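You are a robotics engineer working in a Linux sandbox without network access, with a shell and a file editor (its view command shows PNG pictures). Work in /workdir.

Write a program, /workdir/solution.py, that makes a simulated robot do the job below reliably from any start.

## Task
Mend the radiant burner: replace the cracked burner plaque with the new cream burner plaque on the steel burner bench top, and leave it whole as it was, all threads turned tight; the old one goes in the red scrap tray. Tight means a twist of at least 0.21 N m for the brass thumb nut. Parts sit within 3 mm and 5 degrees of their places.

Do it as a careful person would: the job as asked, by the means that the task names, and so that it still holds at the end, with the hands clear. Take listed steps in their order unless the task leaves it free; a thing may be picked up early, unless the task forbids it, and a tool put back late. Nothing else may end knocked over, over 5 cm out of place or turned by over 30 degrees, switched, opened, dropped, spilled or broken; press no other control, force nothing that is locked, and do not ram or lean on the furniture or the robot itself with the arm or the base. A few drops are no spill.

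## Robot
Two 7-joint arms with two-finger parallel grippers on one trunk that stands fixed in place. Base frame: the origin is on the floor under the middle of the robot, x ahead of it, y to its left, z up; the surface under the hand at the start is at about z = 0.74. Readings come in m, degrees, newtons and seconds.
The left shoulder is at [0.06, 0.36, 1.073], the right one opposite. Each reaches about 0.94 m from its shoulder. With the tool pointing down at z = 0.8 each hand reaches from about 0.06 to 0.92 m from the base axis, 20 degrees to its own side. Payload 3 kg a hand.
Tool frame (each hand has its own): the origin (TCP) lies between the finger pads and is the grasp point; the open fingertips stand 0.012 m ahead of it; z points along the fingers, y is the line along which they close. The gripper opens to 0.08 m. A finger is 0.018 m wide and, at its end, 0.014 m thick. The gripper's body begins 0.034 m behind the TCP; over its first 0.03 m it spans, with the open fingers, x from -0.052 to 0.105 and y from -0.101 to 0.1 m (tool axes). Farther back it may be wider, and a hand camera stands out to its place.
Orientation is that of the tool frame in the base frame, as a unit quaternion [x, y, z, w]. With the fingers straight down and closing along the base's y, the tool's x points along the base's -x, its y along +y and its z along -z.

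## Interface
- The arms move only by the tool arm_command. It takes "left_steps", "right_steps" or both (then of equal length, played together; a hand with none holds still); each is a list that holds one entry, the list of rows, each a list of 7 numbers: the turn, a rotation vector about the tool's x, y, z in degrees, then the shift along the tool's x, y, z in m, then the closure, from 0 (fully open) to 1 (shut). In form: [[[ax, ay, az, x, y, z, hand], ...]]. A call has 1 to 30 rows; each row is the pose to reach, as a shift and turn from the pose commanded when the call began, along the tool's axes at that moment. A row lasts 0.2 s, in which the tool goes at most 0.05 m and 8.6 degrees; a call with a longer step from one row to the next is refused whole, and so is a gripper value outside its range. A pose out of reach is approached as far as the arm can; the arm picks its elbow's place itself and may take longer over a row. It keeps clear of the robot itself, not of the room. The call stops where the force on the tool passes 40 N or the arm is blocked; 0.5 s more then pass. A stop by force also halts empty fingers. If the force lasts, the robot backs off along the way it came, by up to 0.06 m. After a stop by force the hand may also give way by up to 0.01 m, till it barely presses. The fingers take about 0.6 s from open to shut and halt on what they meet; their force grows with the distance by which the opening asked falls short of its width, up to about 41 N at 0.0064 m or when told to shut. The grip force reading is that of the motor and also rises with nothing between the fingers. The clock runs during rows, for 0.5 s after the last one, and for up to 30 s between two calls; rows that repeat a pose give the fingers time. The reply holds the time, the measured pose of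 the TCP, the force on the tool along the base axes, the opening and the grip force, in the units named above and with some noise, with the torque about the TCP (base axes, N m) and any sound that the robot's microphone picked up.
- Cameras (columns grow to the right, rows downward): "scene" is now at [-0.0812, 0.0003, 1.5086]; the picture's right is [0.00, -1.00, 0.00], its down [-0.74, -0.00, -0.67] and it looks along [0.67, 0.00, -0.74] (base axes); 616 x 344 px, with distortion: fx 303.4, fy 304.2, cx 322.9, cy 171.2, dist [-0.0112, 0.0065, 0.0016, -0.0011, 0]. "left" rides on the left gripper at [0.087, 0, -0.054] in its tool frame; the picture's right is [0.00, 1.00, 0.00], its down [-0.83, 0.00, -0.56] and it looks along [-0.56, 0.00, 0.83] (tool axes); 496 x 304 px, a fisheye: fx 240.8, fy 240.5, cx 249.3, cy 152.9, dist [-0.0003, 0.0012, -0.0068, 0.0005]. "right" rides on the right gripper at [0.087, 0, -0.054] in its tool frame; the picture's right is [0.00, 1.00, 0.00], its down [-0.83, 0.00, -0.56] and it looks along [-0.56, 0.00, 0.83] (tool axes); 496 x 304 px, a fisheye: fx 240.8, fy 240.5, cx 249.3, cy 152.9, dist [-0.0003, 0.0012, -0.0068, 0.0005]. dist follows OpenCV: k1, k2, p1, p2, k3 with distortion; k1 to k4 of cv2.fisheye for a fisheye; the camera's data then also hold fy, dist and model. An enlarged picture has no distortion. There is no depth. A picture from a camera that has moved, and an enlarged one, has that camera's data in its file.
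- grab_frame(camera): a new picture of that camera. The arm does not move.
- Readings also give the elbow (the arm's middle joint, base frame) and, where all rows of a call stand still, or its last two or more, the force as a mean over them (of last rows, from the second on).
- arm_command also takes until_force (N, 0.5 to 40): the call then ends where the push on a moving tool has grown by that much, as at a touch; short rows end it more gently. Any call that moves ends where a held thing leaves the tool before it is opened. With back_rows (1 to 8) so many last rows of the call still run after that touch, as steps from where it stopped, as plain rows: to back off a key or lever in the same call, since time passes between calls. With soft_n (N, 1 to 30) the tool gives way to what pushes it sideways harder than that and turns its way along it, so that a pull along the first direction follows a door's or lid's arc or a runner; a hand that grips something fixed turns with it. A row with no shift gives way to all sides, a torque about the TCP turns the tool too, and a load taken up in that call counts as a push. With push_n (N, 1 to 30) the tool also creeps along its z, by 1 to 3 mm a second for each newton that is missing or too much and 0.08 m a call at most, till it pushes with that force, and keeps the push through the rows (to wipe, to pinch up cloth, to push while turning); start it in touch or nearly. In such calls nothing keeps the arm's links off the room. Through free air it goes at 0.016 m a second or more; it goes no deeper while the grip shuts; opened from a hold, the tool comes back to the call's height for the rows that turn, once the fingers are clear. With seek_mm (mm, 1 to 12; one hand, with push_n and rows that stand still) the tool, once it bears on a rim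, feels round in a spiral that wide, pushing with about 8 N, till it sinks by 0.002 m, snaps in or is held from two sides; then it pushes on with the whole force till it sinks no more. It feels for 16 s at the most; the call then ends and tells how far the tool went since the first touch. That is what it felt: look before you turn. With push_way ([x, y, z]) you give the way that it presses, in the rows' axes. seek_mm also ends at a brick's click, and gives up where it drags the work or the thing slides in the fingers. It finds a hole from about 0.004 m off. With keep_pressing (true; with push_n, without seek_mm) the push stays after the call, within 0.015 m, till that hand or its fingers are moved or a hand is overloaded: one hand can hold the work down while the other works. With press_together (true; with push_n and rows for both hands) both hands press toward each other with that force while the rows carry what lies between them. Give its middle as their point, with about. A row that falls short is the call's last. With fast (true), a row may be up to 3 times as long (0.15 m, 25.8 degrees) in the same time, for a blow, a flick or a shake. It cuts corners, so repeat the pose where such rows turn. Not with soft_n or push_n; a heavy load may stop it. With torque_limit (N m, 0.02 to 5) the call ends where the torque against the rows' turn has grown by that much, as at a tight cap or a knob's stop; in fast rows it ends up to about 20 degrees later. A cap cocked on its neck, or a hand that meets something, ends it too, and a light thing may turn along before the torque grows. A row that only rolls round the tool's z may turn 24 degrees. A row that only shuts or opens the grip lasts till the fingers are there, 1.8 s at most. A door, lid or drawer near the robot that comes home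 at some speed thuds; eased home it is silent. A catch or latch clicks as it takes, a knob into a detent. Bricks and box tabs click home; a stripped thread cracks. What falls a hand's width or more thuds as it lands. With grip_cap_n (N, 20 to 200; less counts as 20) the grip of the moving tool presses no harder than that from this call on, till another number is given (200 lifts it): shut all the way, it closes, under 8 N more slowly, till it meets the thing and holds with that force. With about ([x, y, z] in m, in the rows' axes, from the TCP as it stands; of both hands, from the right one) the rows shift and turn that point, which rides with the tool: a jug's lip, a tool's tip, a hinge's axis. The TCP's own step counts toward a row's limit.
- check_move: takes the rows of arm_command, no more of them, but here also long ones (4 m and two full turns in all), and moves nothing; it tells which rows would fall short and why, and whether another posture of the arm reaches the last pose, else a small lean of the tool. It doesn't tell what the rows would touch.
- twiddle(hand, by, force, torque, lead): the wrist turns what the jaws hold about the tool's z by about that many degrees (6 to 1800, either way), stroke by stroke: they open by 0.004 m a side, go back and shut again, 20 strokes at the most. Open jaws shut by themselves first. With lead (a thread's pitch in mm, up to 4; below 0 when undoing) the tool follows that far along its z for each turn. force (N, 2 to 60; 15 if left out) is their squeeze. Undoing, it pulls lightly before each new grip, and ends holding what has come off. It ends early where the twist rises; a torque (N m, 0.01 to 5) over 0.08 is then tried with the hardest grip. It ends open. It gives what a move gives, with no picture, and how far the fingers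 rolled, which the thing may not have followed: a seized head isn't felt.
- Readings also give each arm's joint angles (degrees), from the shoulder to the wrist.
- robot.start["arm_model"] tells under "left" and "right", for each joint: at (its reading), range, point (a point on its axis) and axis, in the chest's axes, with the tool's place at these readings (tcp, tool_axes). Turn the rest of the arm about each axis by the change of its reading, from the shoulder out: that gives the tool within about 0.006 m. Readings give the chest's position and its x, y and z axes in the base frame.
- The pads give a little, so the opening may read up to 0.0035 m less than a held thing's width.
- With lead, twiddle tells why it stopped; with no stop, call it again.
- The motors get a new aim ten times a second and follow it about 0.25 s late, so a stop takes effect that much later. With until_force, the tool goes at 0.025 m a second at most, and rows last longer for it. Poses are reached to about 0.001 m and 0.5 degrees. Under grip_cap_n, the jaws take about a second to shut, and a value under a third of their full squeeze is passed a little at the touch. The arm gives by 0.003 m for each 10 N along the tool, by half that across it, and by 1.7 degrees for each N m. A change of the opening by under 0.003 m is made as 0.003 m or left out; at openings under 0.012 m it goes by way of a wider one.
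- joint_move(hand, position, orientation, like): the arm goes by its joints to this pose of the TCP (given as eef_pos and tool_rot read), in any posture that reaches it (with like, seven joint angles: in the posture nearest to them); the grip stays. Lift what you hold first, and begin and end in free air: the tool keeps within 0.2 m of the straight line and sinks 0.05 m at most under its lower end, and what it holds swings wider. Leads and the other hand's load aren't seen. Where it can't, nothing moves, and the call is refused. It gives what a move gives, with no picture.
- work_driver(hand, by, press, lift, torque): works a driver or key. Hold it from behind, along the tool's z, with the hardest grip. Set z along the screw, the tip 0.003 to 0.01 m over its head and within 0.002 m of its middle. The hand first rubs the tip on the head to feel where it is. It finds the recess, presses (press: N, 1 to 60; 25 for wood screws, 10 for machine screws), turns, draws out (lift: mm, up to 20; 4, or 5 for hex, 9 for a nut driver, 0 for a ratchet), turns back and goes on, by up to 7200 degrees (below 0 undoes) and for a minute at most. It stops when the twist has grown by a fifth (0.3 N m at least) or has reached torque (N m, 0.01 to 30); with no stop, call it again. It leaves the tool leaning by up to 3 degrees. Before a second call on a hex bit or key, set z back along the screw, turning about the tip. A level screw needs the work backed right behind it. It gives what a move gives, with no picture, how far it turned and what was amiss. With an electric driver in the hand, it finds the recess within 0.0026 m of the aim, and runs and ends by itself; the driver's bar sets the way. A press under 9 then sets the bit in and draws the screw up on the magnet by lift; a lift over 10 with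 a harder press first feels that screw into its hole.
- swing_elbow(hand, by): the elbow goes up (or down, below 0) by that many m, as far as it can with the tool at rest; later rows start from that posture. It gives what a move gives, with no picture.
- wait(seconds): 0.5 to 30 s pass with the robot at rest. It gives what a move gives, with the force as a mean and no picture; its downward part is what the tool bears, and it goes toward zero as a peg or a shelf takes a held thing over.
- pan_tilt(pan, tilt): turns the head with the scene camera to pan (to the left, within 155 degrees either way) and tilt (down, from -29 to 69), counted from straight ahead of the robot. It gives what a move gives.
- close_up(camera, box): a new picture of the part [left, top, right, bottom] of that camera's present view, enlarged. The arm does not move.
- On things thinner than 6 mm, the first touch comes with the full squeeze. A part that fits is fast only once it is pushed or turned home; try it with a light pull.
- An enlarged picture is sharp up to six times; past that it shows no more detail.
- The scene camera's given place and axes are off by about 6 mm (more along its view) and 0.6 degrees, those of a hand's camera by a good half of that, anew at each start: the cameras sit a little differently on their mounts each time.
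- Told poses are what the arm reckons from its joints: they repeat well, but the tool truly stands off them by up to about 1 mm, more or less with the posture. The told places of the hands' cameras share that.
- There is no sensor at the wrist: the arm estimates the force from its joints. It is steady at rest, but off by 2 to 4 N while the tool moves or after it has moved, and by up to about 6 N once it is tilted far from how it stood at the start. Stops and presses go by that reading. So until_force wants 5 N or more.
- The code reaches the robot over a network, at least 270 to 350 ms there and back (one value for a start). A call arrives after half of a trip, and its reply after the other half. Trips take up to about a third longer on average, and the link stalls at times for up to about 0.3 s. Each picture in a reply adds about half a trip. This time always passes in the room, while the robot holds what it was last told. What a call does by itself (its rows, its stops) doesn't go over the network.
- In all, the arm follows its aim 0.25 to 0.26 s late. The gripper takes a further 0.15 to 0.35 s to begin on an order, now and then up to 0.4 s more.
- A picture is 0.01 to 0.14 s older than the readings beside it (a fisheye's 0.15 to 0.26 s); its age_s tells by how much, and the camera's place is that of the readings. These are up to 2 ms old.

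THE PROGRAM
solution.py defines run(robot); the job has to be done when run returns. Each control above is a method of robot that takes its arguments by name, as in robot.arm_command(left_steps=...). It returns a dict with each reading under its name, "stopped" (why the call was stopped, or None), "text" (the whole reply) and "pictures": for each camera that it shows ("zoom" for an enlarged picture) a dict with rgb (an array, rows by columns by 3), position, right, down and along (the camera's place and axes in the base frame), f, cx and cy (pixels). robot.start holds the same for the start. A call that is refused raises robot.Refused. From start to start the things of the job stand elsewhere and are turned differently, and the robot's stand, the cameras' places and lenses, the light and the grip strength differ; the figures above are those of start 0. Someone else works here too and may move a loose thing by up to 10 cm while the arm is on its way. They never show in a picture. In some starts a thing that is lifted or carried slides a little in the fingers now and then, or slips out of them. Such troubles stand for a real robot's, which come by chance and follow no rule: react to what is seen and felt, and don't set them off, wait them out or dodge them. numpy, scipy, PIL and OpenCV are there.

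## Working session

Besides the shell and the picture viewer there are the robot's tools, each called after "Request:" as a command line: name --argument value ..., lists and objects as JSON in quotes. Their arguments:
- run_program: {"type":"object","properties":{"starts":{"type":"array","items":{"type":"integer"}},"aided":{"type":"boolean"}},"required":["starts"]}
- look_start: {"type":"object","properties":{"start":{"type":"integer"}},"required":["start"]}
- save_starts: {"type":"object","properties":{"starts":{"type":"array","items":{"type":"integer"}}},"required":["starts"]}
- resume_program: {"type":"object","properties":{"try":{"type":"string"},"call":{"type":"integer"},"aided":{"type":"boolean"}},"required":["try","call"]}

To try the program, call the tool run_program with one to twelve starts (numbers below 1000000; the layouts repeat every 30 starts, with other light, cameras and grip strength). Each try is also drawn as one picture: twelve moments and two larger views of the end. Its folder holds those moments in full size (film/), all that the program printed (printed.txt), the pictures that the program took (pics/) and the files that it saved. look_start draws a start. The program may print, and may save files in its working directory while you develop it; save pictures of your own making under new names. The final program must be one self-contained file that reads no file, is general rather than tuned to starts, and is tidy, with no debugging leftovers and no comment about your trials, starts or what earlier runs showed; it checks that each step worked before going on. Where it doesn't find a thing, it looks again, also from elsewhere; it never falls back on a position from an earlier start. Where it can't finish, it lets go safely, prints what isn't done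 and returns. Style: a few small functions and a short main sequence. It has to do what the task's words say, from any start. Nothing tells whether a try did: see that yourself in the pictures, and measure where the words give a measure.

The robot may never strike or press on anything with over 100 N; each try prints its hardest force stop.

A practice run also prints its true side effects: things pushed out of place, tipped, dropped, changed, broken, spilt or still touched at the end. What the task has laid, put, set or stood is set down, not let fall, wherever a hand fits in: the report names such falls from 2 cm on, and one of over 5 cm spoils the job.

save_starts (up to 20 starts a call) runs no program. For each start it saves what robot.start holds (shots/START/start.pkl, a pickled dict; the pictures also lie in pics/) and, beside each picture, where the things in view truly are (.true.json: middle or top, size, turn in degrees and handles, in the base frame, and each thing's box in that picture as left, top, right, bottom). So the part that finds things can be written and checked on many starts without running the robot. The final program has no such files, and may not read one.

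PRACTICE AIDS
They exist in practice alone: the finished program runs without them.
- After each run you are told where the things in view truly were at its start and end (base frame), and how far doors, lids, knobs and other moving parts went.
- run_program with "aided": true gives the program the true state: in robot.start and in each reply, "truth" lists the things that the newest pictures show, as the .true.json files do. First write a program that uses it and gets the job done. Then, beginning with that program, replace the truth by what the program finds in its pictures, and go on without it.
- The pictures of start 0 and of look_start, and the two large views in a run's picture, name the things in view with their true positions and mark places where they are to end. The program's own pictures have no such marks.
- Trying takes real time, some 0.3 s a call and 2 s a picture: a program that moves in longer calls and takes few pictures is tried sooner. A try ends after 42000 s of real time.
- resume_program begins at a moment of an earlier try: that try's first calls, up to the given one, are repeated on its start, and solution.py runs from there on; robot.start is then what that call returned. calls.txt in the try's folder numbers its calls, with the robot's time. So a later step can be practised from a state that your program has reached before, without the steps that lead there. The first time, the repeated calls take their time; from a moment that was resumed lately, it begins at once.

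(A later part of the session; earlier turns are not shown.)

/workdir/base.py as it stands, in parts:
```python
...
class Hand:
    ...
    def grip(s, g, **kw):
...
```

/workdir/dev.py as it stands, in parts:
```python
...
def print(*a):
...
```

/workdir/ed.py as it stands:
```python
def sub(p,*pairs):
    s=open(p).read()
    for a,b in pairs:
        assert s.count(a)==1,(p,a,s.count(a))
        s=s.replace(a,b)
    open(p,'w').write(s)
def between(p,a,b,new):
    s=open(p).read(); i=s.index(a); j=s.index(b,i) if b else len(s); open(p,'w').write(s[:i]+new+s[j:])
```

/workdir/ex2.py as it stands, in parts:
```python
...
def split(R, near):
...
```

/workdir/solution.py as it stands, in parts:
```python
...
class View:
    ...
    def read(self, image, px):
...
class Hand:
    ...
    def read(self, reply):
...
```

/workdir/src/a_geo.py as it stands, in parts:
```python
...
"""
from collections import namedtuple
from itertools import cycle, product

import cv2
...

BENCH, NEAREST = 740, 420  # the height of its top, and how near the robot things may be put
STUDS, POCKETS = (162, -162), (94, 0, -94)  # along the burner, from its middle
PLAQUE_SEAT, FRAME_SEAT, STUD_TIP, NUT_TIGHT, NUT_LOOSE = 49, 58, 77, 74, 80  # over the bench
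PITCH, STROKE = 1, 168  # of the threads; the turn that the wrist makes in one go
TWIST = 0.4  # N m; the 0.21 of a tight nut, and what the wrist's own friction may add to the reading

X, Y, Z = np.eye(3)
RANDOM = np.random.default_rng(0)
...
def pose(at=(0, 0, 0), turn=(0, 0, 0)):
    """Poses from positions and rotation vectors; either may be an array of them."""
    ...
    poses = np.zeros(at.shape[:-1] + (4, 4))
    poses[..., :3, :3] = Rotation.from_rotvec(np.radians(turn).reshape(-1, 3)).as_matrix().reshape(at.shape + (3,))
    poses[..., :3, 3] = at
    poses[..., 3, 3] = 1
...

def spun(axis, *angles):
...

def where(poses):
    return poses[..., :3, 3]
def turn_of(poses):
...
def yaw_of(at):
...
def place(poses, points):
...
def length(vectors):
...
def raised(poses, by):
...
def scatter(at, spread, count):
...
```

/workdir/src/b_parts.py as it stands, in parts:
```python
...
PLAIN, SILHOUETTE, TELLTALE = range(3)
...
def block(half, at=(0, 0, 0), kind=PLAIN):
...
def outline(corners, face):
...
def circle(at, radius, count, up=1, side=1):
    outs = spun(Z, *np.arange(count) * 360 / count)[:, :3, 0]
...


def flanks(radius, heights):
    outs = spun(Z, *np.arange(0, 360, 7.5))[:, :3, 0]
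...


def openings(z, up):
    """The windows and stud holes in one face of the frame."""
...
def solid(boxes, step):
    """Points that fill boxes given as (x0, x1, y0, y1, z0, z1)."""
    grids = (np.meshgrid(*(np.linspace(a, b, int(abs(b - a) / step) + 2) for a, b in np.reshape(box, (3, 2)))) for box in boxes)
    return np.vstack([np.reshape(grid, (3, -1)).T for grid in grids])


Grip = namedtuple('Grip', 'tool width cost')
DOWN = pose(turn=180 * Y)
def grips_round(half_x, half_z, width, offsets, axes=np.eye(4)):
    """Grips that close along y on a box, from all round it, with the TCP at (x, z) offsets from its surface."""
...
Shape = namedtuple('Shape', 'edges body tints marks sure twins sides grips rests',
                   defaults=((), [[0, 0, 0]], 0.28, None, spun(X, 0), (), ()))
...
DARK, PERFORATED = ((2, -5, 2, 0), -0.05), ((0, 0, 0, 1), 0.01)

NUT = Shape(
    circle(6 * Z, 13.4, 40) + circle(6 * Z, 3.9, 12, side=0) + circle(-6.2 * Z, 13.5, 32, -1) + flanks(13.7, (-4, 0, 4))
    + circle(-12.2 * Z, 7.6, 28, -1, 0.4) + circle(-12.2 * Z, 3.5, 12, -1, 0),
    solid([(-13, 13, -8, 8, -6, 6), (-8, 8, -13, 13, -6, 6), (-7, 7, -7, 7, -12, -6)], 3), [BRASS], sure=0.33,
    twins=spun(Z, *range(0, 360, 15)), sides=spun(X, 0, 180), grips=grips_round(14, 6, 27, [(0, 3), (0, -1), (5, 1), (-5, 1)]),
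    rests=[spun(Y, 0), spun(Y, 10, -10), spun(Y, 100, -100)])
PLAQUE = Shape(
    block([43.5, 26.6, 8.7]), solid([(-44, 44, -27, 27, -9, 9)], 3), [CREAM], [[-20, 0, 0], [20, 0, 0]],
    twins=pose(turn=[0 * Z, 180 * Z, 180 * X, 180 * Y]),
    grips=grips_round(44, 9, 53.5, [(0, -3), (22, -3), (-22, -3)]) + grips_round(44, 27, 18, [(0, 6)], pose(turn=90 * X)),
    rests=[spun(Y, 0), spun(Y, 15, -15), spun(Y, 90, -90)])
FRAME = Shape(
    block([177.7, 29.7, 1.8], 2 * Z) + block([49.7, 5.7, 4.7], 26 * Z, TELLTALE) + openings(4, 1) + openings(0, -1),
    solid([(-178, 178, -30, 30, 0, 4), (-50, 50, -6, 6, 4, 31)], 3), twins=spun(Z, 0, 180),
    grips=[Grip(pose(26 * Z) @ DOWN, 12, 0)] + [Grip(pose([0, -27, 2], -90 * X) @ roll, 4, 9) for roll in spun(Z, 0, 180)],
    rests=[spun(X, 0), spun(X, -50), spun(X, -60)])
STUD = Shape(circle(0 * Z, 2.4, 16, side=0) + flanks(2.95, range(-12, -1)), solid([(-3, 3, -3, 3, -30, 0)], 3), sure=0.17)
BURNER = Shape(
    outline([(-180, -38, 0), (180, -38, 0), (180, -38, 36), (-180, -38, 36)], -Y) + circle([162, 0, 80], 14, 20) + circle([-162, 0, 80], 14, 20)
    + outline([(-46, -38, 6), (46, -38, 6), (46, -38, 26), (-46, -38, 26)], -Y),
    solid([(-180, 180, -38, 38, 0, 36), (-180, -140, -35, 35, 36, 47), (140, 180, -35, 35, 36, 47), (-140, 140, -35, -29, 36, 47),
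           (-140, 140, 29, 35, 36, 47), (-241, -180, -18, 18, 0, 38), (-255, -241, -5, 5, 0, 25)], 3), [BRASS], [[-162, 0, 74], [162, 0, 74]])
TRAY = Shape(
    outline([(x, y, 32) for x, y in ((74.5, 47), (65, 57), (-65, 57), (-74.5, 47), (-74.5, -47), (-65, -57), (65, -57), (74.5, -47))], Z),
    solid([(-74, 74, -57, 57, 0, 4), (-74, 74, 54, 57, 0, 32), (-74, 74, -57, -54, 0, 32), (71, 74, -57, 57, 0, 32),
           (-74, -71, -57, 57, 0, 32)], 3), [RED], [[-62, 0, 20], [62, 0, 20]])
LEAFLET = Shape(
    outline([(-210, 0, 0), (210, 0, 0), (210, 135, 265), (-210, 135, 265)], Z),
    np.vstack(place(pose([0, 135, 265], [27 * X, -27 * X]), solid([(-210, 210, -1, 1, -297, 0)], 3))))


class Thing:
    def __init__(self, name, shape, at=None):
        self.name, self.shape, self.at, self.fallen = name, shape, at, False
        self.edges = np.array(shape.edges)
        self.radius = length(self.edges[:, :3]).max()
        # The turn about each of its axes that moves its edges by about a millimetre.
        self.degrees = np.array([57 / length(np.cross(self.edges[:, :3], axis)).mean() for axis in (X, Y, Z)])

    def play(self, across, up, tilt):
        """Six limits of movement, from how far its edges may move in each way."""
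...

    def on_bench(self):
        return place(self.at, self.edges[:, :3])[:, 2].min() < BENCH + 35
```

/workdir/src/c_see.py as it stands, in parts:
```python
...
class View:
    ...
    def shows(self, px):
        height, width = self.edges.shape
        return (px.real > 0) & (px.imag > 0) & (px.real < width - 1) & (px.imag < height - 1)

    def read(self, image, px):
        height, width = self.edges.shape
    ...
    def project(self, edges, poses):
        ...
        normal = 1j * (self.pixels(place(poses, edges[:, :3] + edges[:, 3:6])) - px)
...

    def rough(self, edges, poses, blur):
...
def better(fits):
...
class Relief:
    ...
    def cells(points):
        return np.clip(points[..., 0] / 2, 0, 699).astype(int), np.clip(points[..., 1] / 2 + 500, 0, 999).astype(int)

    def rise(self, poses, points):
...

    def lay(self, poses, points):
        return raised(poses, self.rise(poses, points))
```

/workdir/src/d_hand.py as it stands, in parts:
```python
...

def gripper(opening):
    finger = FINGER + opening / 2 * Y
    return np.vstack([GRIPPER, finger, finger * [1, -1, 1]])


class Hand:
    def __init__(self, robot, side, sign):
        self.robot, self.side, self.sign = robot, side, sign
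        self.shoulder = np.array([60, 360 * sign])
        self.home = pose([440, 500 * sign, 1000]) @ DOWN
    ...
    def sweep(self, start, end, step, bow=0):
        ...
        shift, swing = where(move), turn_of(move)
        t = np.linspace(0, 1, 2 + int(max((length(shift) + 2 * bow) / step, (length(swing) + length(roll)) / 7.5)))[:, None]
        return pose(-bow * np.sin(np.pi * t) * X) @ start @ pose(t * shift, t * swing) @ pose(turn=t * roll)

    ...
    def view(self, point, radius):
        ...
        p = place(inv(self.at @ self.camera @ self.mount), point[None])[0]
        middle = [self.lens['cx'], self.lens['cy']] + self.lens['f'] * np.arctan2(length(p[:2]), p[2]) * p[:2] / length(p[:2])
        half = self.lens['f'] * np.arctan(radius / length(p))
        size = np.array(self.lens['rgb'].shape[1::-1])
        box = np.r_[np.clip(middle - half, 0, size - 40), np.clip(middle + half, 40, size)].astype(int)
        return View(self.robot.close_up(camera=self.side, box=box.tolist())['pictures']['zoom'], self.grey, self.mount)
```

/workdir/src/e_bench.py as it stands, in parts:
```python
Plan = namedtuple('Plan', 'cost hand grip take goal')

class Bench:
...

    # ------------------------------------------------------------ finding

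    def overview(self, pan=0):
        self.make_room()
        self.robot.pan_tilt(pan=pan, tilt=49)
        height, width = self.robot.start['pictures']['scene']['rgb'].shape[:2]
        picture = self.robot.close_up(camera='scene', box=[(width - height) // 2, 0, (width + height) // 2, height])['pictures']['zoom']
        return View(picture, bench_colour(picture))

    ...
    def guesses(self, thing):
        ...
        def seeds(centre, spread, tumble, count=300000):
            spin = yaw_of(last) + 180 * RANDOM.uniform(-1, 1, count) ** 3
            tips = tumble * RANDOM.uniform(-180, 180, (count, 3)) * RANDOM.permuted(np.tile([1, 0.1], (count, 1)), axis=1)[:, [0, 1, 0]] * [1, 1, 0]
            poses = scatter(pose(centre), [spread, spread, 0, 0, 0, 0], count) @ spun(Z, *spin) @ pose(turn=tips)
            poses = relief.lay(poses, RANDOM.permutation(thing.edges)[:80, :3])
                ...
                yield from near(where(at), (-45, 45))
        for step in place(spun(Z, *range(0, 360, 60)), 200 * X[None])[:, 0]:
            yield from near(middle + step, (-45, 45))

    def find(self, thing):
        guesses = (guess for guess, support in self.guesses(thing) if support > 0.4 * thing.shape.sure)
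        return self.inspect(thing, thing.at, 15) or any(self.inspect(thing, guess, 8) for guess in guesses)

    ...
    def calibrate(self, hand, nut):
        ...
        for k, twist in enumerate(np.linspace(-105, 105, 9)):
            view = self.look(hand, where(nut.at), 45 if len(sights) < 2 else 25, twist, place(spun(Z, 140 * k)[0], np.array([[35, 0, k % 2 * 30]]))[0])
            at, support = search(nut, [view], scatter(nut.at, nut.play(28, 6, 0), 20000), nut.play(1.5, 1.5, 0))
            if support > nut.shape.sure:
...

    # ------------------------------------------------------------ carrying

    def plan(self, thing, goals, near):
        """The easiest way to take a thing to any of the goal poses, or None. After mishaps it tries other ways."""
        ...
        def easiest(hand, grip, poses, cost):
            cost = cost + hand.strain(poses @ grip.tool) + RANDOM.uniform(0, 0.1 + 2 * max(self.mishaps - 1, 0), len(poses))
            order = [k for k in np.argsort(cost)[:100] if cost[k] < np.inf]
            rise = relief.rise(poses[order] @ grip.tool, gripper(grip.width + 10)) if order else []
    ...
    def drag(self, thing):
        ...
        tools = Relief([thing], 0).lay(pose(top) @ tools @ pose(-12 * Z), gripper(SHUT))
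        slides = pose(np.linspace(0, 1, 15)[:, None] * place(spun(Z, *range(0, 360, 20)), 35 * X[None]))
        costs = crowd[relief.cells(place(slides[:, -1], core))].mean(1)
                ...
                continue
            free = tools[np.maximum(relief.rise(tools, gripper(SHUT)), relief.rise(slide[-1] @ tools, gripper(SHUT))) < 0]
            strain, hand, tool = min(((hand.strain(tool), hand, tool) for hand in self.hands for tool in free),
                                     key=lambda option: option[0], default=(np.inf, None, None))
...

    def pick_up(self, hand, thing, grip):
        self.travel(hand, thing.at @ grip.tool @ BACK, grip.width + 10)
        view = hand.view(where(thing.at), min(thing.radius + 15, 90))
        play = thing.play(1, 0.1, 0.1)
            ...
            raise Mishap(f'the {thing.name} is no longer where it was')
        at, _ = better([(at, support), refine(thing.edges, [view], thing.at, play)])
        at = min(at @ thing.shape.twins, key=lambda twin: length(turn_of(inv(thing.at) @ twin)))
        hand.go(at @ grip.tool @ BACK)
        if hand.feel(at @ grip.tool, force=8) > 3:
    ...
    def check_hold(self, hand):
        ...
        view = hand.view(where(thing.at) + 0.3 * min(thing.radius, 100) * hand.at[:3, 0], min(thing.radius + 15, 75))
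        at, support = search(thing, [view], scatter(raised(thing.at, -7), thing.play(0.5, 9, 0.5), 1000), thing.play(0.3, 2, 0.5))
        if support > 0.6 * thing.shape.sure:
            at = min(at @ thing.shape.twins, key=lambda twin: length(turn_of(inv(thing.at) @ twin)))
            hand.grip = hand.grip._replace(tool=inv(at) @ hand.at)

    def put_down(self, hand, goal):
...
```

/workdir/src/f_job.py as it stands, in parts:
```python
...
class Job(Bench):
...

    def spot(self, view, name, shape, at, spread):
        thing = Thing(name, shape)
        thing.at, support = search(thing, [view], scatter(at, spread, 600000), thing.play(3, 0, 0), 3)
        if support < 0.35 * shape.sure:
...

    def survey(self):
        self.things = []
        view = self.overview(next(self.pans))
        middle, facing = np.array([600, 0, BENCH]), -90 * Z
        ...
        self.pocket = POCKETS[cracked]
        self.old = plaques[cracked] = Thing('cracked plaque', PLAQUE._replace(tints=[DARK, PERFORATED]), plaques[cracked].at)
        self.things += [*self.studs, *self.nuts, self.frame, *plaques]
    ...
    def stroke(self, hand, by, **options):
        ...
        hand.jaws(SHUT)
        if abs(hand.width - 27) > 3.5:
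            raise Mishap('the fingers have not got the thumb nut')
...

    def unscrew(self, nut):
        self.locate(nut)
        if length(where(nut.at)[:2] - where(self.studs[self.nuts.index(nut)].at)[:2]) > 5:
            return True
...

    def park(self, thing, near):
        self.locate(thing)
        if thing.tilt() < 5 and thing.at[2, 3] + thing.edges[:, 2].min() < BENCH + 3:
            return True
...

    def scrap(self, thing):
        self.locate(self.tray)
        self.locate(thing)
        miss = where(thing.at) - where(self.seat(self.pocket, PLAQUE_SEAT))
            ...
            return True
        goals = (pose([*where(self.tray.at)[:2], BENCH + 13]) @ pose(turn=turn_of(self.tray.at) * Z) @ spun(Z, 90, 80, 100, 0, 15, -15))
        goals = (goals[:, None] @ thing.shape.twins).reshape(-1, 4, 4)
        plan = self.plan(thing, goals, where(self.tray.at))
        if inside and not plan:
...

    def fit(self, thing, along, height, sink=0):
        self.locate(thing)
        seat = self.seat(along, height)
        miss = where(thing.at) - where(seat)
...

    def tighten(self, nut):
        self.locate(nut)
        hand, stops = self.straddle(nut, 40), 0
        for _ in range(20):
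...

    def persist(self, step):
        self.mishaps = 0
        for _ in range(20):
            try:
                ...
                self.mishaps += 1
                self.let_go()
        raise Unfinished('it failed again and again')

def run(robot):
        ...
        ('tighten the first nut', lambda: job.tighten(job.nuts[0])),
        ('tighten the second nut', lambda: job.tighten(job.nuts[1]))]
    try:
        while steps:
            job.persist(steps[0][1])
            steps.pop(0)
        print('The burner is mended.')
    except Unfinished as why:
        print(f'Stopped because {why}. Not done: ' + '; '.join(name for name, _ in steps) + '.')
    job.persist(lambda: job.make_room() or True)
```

```bash
cd /workdir && rm -rf src_028 && cp -r src src_028 && python - <<'E'
from ed import *
sub('src/b_parts.py',
("""    outs = spun(Z, *np.arange(count) * 360 / count)[:, :3, 0]
    return [[*(at + radius * out), *np.cross(Z, out), *up * Z, *(side * out + (1 - side) * up * Z), PLAIN] for out in outs]
""","""    return [[*(at + radius * out), *np.cross(Z, out), *up * Z, *(side * out + (1 - side) * up * Z), PLAIN]
            for out in compass(count)]
"""),
("""    outs = spun(Z, *np.arange(0, 360, 7.5))[:, :3, 0]
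    return [[*(radius * outs[k] + z * Z), *Z, *outs[k - 1], *outs[k + 1], SILHOUETTE] for k in range(0, 48, 2) for z in heights]
""","""    outs = compass(48)
    return [[*(radius * outs[k] + z * Z), *Z, *outs[k - 1], *outs[k + 1], SILHOUETTE]
            for k in range(0, 48, 2) for z in heights]
"""),
("""    grids = (np.meshgrid(*(np.linspace(a, b, int(abs(b - a) / step) + 2) for a, b in np.reshape(box, (3, 2)))) for box in boxes)
""","""    grids = (np.meshgrid(*(np.linspace(a, b, int(abs(b - a) / step) + 2) for a, b in np.reshape(box, (3, 2))))
             for box in boxes)
"""))
between('src/b_parts.py','NUT = Shape(','\n\nclass Thing','''NUT = Shape(
    edges=circle(6 * Z, 13.4, 40) + circle(6 * Z, 3.9, 12, side=0) + circle(-6.2 * Z, 13.5, 32, -1)
    + flanks(13.7, (-4, 0, 4)) + circle(-12.2 * Z, 7.6, 28, -1, 0.4) + circle(-12.2 * Z, 3.5, 12, -1, 0),
    body=solid([(-13, 13, -8, 8, -6, 6), (-8, 8, -13, 13, -6, 6), (-7, 7, -7, 7, -12, -6)], 3),
    tints=[BRASS], sure=0.33, twins=spun(Z, *range(0, 360, 15)), sides=spun(X, 0, 180),
    grips=grips_round(14, 6, NUT_WIDTH, [(0, 3), (0, -1), (5, 1), (-5, 1)]),
    rests=[spun(Y, 0), spun(Y, 10, -10), spun(Y, 100, -100)])
PLAQUE = Shape(
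    edges=block([43.5, 26.6, 8.7]),
    body=solid([(-44, 44, -27, 27, -9, 9)], 3),
    tints=[CREAM], marks=[[-20, 0, 0], [20, 0, 0]], twins=pose(turn=[0 * Z, 180 * Z, 180 * X, 180 * Y]),
    grips=grips_round(44, 9, 53.5, [(0, -3), (22, -3), (-22, -3)])
    + grips_round(44, 27, 18, [(0, 6)], pose(turn=90 * X)),
    rests=[spun(Y, 0), spun(Y, 15, -15), spun(Y, 90, -90)])
CRACKED_PLAQUE = PLAQUE._replace(tints=[DARK, PERFORATED])
FRAME = Shape(
    edges=block([177.7, 29.7, 1.8], 2 * Z) + block([49.7, 5.7, 4.7], 26 * Z, TELLTALE)
    + openings(4, 1) + openings(0, -1),
    body=solid([(-178, 178, -30, 30, 0, 4), (-50, 50, -6, 6, 4, 31)], 3),
    twins=spun(Z, 0, 180),
    grips=[Grip(pose(26 * Z) @ DOWN, 12, 0)]
    + [Grip(pose([0, -27, 2], -90 * X) @ roll, 4, 9) for roll in spun(Z, 0, 180)],
    rests=[spun(X, 0), spun(X, -50), spun(X, -60)])
STUD = Shape(
    edges=circle(0 * Z, 2.4, 16, side=0) + flanks(2.95, range(-12, -1)),
    body=solid([(-3, 3, -3, 3, -30, 0)], 3),
    sure=0.17)
BURNER = Shape(
    edges=outline([(-180, -38, 0), (180, -38, 0), (180, -38, 36), (-180, -38, 36)], -Y)
    + circle([162, 0, 80], 14, 20) + circle([-162, 0, 80], 14, 20)
    + outline([(-46, -38, 6), (46, -38, 6), (46, -38, 26), (-46, -38, 26)], -Y),
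    body=solid([(-180, 180, -38, 38, 0, 36), (-180, -140, -35, 35, 36, 47), (140, 180, -35, 35, 36, 47),
                (-140, 140, -35, -29, 36, 47), (-140, 140, 29, 35, 36, 47), (-241, -180, -18, 18, 0, 38),
                (-255, -241, -5, 5, 0, 25)], 3),
    tints=[BRASS], marks=[[x, 0, NUT_TIGHT] for x in STUDS])
TRAY = Shape(
    edges=outline([(74.5, 47, 32), (65, 57, 32), (-65, 57, 32), (-74.5, 47, 32),
                   (-74.5, -47, 32), (-65, -57, 32), (65, -57, 32), (74.5, -47, 32)], Z),
    body=solid([(-74, 74, -57, 57, 0, 4), (-74, 74, 54, 57, 0, 32), (-74, 74, -57, -54, 0, 32),
                (71, 74, -57, 57, 0, 32), (-74, -71, -57, 57, 0, 32)], 3),
    tints=[RED], marks=[[-62, 0, 20], [62, 0, 20]])
LEAFLET = Shape(
    edges=outline([(-210, 0, 0), (210, 0, 0), (210, 135, 265), (-210, 135, 265)], Z),
    body=np.vstack(place(pose([0, 135, 265], [27 * X, -27 * X]), solid([(-210, 210, -1, 1, -297, 0)], 3))))
''')
sub('src/b_parts.py',
("""    def on_bench(self):""","""    def twin(self, at):
        \"\"\"Of the poses that look like this one, the one that is turned least from its own.\"\"\"
        return min(at @ self.shape.twins, key=lambda twin: length(turn_of(inv(self.at) @ twin)))

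    def on_bench(self):"""))
sub('src/a_geo.py',
("PITCH, STROKE = 1, 168  # of the threads; the turn that the wrist makes in one go\n",
 "NUT_WIDTH, PITCH = 27, 1\nSTROKE = 168  # the turn that the wrist makes in one go\n"),
("BENCH, NEAREST = 740, 420  # the height of its top, and how near the robot things may be put\n",
 "BENCH = 740  # the height of its top\nNEAREST = 420  # nothing is set down nearer to the robot, where the bench ends\n"),
("""    poses[..., :3, :3] = Rotation.from_rotvec(np.radians(turn).reshape(-1, 3)).as_matrix().reshape(at.shape + (3,))
""","""    turns = Rotation.from_rotvec(np.radians(turn).reshape(-1, 3)).as_matrix()
    poses[..., :3, :3] = turns.reshape(at.shape + (3,))
"""),
("""def where(poses):""",'''def compass(count):
    """Level unit vectors, evenly spread."""
    return spun(Z, *np.arange(count) * 360 / count)[:, :3, 0]


def where(poses):'''))
sub('src/c_see.py',
("""        height, width = self.edges.shape
        return image[np.clip(px.imag + 0.5, 0, height - 1).astype(int), np.clip(px.real + 0.5, 0, width - 1).astype(int)]
""","""        height, width = self.edges.shape
        row, column = np.clip(px.imag + 0.5, 0, height - 1), np.clip(px.real + 0.5, 0, width - 1)
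        return image[row.astype(int), column.astype(int)]
"""),
("""        return px, normal / (abs(normal) + 1e-9) + 1e-9, (a | b) & ~(a & b & (edges[:, 12] == SILHOUETTE)) & self.shows(px)
""" if False else """        return px, normal / (abs(normal) + 1e-9) + 1e-9, (a | b) & ~(a & b & (edges[:, 12] == SILHOUETTE)) & self.shows(px)
""","""        seen = np.where(edges[:, 12] == SILHOUETTE, a ^ b, a | b) & self.shows(px)
        return px, normal / (abs(normal) + 1e-9) + 1e-9, seen
"""),
("""        return np.clip(points[..., 0] / 2, 0, 699).astype(int), np.clip(points[..., 1] / 2 + 500, 0, 999).astype(int)
""","""        x, y = np.clip(points[..., 0] / 2, 0, 699), np.clip(points[..., 1] / 2 + 500, 0, 999)
        return x.astype(int), y.astype(int)
"""),
("""    def lay(self, poses, points):
""","""    def lay(self, poses, points):
        \"\"\"The poses, raised or lowered till the points just rest on something.\"\"\"
"""))
sub('src/d_hand.py',
("""        t = np.linspace(0, 1, 2 + int(max((length(shift) + 2 * bow) / step, (length(swing) + length(roll)) / 7.5)))[:, None]
""","""        count = max((length(shift) + 2 * bow) / step, (length(swing) + length(roll)) / 7.5)
        t = np.linspace(0, 1, 2 + int(count))[:, None]
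"""),
("""        middle = [self.lens['cx'], self.lens['cy']] + self.lens['f'] * np.arctan2(length(p[:2]), p[2]) * p[:2] / length(p[:2])
""","""        off_axis = np.arctan2(length(p[:2]), p[2]) * p[:2] / length(p[:2])
        middle = [self.lens['cx'], self.lens['cy']] + self.lens['f'] * off_axis
"""),
("""        return View(self.robot.close_up(camera=self.side, box=box.tolist())['pictures']['zoom'], self.grey, self.mount)
""","""        reply = self.robot.close_up(camera=self.side, box=box.tolist())
        return View(reply['pictures']['zoom'], self.grey, self.mount)
"""),
("""def gripper(opening):
""",'''def gripper(opening):
    """Points that fill the gripper, in the tool's axes."""
'''),
("""class Hand:
""",'''class Hand:
    """One arm with its gripper and camera."""

'''))
sub('src/e_bench.py',
("Plan = namedtuple(","# ---------------------------------------------------------------- finding and carrying\n\nPlan = namedtuple("),
("    # ------------------------------------------------------------ finding\n\n",""),
("    # ------------------------------------------------------------ carrying\n\n",""),
("""        picture = self.robot.close_up(camera='scene', box=[(width - height) // 2, 0, (width + height) // 2, height])['pictures']['zoom']
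""","""        box = [(width - height) // 2, 0, (width + height) // 2, height]
        picture = self.robot.close_up(camera='scene', box=box)['pictures']['zoom']
"""),
("""            tips = tumble * RANDOM.uniform(-180, 180, (count, 3)) * RANDOM.permuted(np.tile([1, 0.1], (count, 1)), axis=1)[:, [0, 1, 0]] * [1, 1, 0]
""","""            tips = tumble * RANDOM.uniform(-1, 1, (count, 3)) * RANDOM.choice([[180, 18, 0], [18, 180, 0]], count)
"""),
("for step in place(spun(Z, *range(0, 360, 60)), 200 * X[None])[:, 0]:","for step in 200 * compass(6):"),
("""            view = self.look(hand, where(nut.at), 45 if len(sights) < 2 else 25, twist, place(spun(Z, 140 * k)[0], np.array([[35, 0, k % 2 * 30]]))[0])
""","""            aside = 35 * compass(18)[7 * k % 18] + k % 2 * 30 * Z
            view = self.look(hand, where(nut.at), 45 if len(sights) < 2 else 25, twist, aside)
"""),
("""            cost = cost + hand.strain(poses @ grip.tool) + RANDOM.uniform(0, 0.1 + 2 * max(self.mishaps - 1, 0), len(poses))
""","""            whim = RANDOM.uniform(0, 0.1 + 2 * max(self.mishaps - 1, 0), len(poses))
            cost = cost + hand.strain(poses @ grip.tool) + whim
"""),
("place(spun(Z, *range(0, 360, 20)), 35 * X[None]))","35 * compass(18)[:, None])"),
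("""            free = tools[np.maximum(relief.rise(tools, gripper(SHUT)), relief.rise(slide[-1] @ tools, gripper(SHUT))) < 0]
""","""            free = tools[np.maximum(*(relief.rise(end @ tools, gripper(SHUT)) for end in slide[[0, -1]])) < 0]
"""),
("""        at, _ = better([(at, support), refine(thing.edges, [view], thing.at, play)])
        at = min(at @ thing.shape.twins, key=lambda twin: length(turn_of(inv(thing.at) @ twin)))
""","""        at = thing.twin(better([(at, support), refine(thing.edges, [view], thing.at, play)])[0])
"""),
("""        at, support = search(thing, [view], scatter(raised(thing.at, -7), thing.play(0.5, 9, 0.5), 1000), thing.play(0.3, 2, 0.5))
        if support > 0.6 * thing.shape.sure:
            at = min(at @ thing.shape.twins, key=lambda twin: length(turn_of(inv(thing.at) @ twin)))
            hand.grip = hand.grip._replace(tool=inv(at) @ hand.at)
""","""        seeds = scatter(raised(thing.at, -7), thing.play(0.5, 9, 0.5), 1000)
        at, support = search(thing, [view], seeds, thing.play(0.3, 2, 0.5))
        if support > 0.6 * thing.shape.sure:
            hand.grip = hand.grip._replace(tool=inv(thing.twin(at)) @ hand.at)
"""),
("""    def pick_up(self, hand, thing, grip):
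""",'''    def pick_up(self, hand, thing, grip):
        """Looks once more from close by, grips the thing and lifts it."""
'''),
("""    def overview(self, pan=0):
""",'''    def overview(self, pan=0):
        """A picture of the bench from the head, with the hands out of the way."""
'''),
("""    def find(self, thing):
""",'''    def find(self, thing):
        """Measures a thing at its last place, or else wherever it turns up. Tells whether it was seen."""
'''))
sub('src/f_job.py',
("Thing('cracked plaque', PLAQUE._replace(tints=[DARK, PERFORATED]), plaques","Thing('cracked plaque', CRACKED_PLAQUE, plaques"),
("abs(hand.width - 27)","abs(hand.width - NUT_WIDTH)"),
("""        goals = (pose([*where(self.tray.at)[:2], BENCH + 13]) @ pose(turn=turn_of(self.tray.at) * Z) @ spun(Z, 90, 80, 100, 0, 15, -15))
        goals = (goals[:, None] @ thing.shape.twins).reshape(-1, 4, 4)
""","""        bottom = pose([*where(self.tray.at)[:2], BENCH + 13], yaw_of(self.tray.at) * Z)
        goals = (bottom @ spun(Z, 90, 80, 100, 0, 15, -15)[:, None] @ thing.shape.twins).reshape(-1, 4, 4)
"""),
("""    def spot(self, view, name, shape, at, spread):
""",'''    def spot(self, view, name, shape, at, spread):
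        """Finds a thing in the overview, anywhere within a spread of poses."""
'''),
("""    def survey(self):
""",'''    def survey(self):
        """Finds all the things in the overview, and tells the cracked plaque by its colour."""
'''),
("""    def unscrew(self, nut):
""",'''    def unscrew(self, nut):
        """Turns a nut back till a light pull shows that it has left the thread."""
'''),
("""    def park(self, thing, near):
""",'''    def park(self, thing, near):
        """Sets a thing upright on the bench, near a point given in the burner's axes."""
'''),
("""    def scrap(self, thing):
""",'''    def scrap(self, thing):
        """Lays a plaque flat in the tray."""
'''),
("""    def fit(self, thing, along, height, sink=0):
""",'''    def fit(self, thing, along, height, sink=0):
        """Sets a thing in its place on the burner, aiming by a fresh look at the studs."""
'''),
("""    def tighten(self, nut):
""",'''    def tighten(self, nut):
        """Turns a nut till the twist stops four strokes in a row, and checks that it is down on the frame."""
'''),
("""    def persist(self, step):
""",'''    def persist(self, step):
        """Repeats a step till it finds its work done."""
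'''),
("""        ('tighten the second nut', lambda: job.tighten(job.nuts[1]))]
    try:
        while steps:
            job.persist(steps[0][1])
            steps.pop(0)
        print('The burner is mended.')
    except Unfinished as why:
        print(f'Stopped because {why}. Not done: ' + '; '.join(name for name, _ in steps) + '.')
    job.persist(lambda: job.make_room() or True)
""","""        ('tighten the second nut', lambda: job.tighten(job.nuts[1])),
        ('draw the hands clear', job.withdraw)]
    try:
        while steps:
            job.persist(steps[0][1])
            steps.pop(0)
        print('The burner is mended.')
    except Unfinished as why:
        print(f'Stopped because {why}. Not done: ' + '; '.join(name for name, _ in steps[:-1] or steps) + '.')
        with suppress(Unfinished):
            job.persist(job.withdraw)
"""),
("""    def persist(self, step):
""",'''    def withdraw(self):
        """Sends both hands home, and takes a last picture of the bench."""
        self.overview()
        return True

    def persist(self, step):
'''),
("""                self.let_go()
""","""                with suppress(Mishap, self.robot.Refused):
                    self.let_go()
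"""))
sub('src/a_geo.py',("from collections import namedtuple\n","from collections import namedtuple\nfrom contextlib import suppress\n"))
E
./mk.sh; awk 'length>120 {print FILENAME":"FNR": "length}' src/*.py; tail -c 200 src/e_bench.py | od -c | tail -3; head -c 100 src/f_job.py | od -c | head -2; python t22.py | head -4
```

```text
1053 solution.py
0000260   .   g   o   (   h   a   n   d   .   a   t       @       B   A
0000300   C   K   ,       1   0   )  \n
0000310
0000000   #       -   -   -   -   -   -   -   -   -   -   -   -   -   -
0000020   -   -   -   -   -   -   -   -   -   -   -   -   -   -   -   -
51 0.43 -> 0.45 [572.3  37.1 766.1] 131.1
56 0.38 -> 0.46 [565.7  39.1 766. ] 131.3
61 0.44 -> 0.40 [555.9  41.5 766.7] 131.8
73 0.24 -> 0.28 [582.9  55.  765.3] 130.5
```

```bash
cd /workdir && python - <<'E'
from ed import *
sub('src/f_job.py',('''        """Sends both hands home, and takes a last picture of the bench."""
        self.overview()
''','''        self.make_room()
'''))
open('src/e_bench.py','a').write('\n\n')
E
./mk.sh && python - <<'E'
import ast,re
s=open('/workdir/solution.py').read(); t=ast.parse(s)
names=[n.name for n in ast.walk(t) if isinstance(n,(ast.FunctionDef,ast.ClassDef))]+[x.id for n in t.body if isinstance(n,ast.Assign) for x in ast.walk(n.targets[0]) if isinstance(x,ast.Name)]
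print('used once:',[n for n in set(names) if len(re.findall(r'\b'+n+r'\b',s))<2])
print(re.findall(r'\n\n\n\n+',s), [l for l in s.split('\n') if l!=l.rstrip()])
E
./mk.sh dev.py
```

```text
1054 solution.py
used once: []
[] []
1135 solution.py
```

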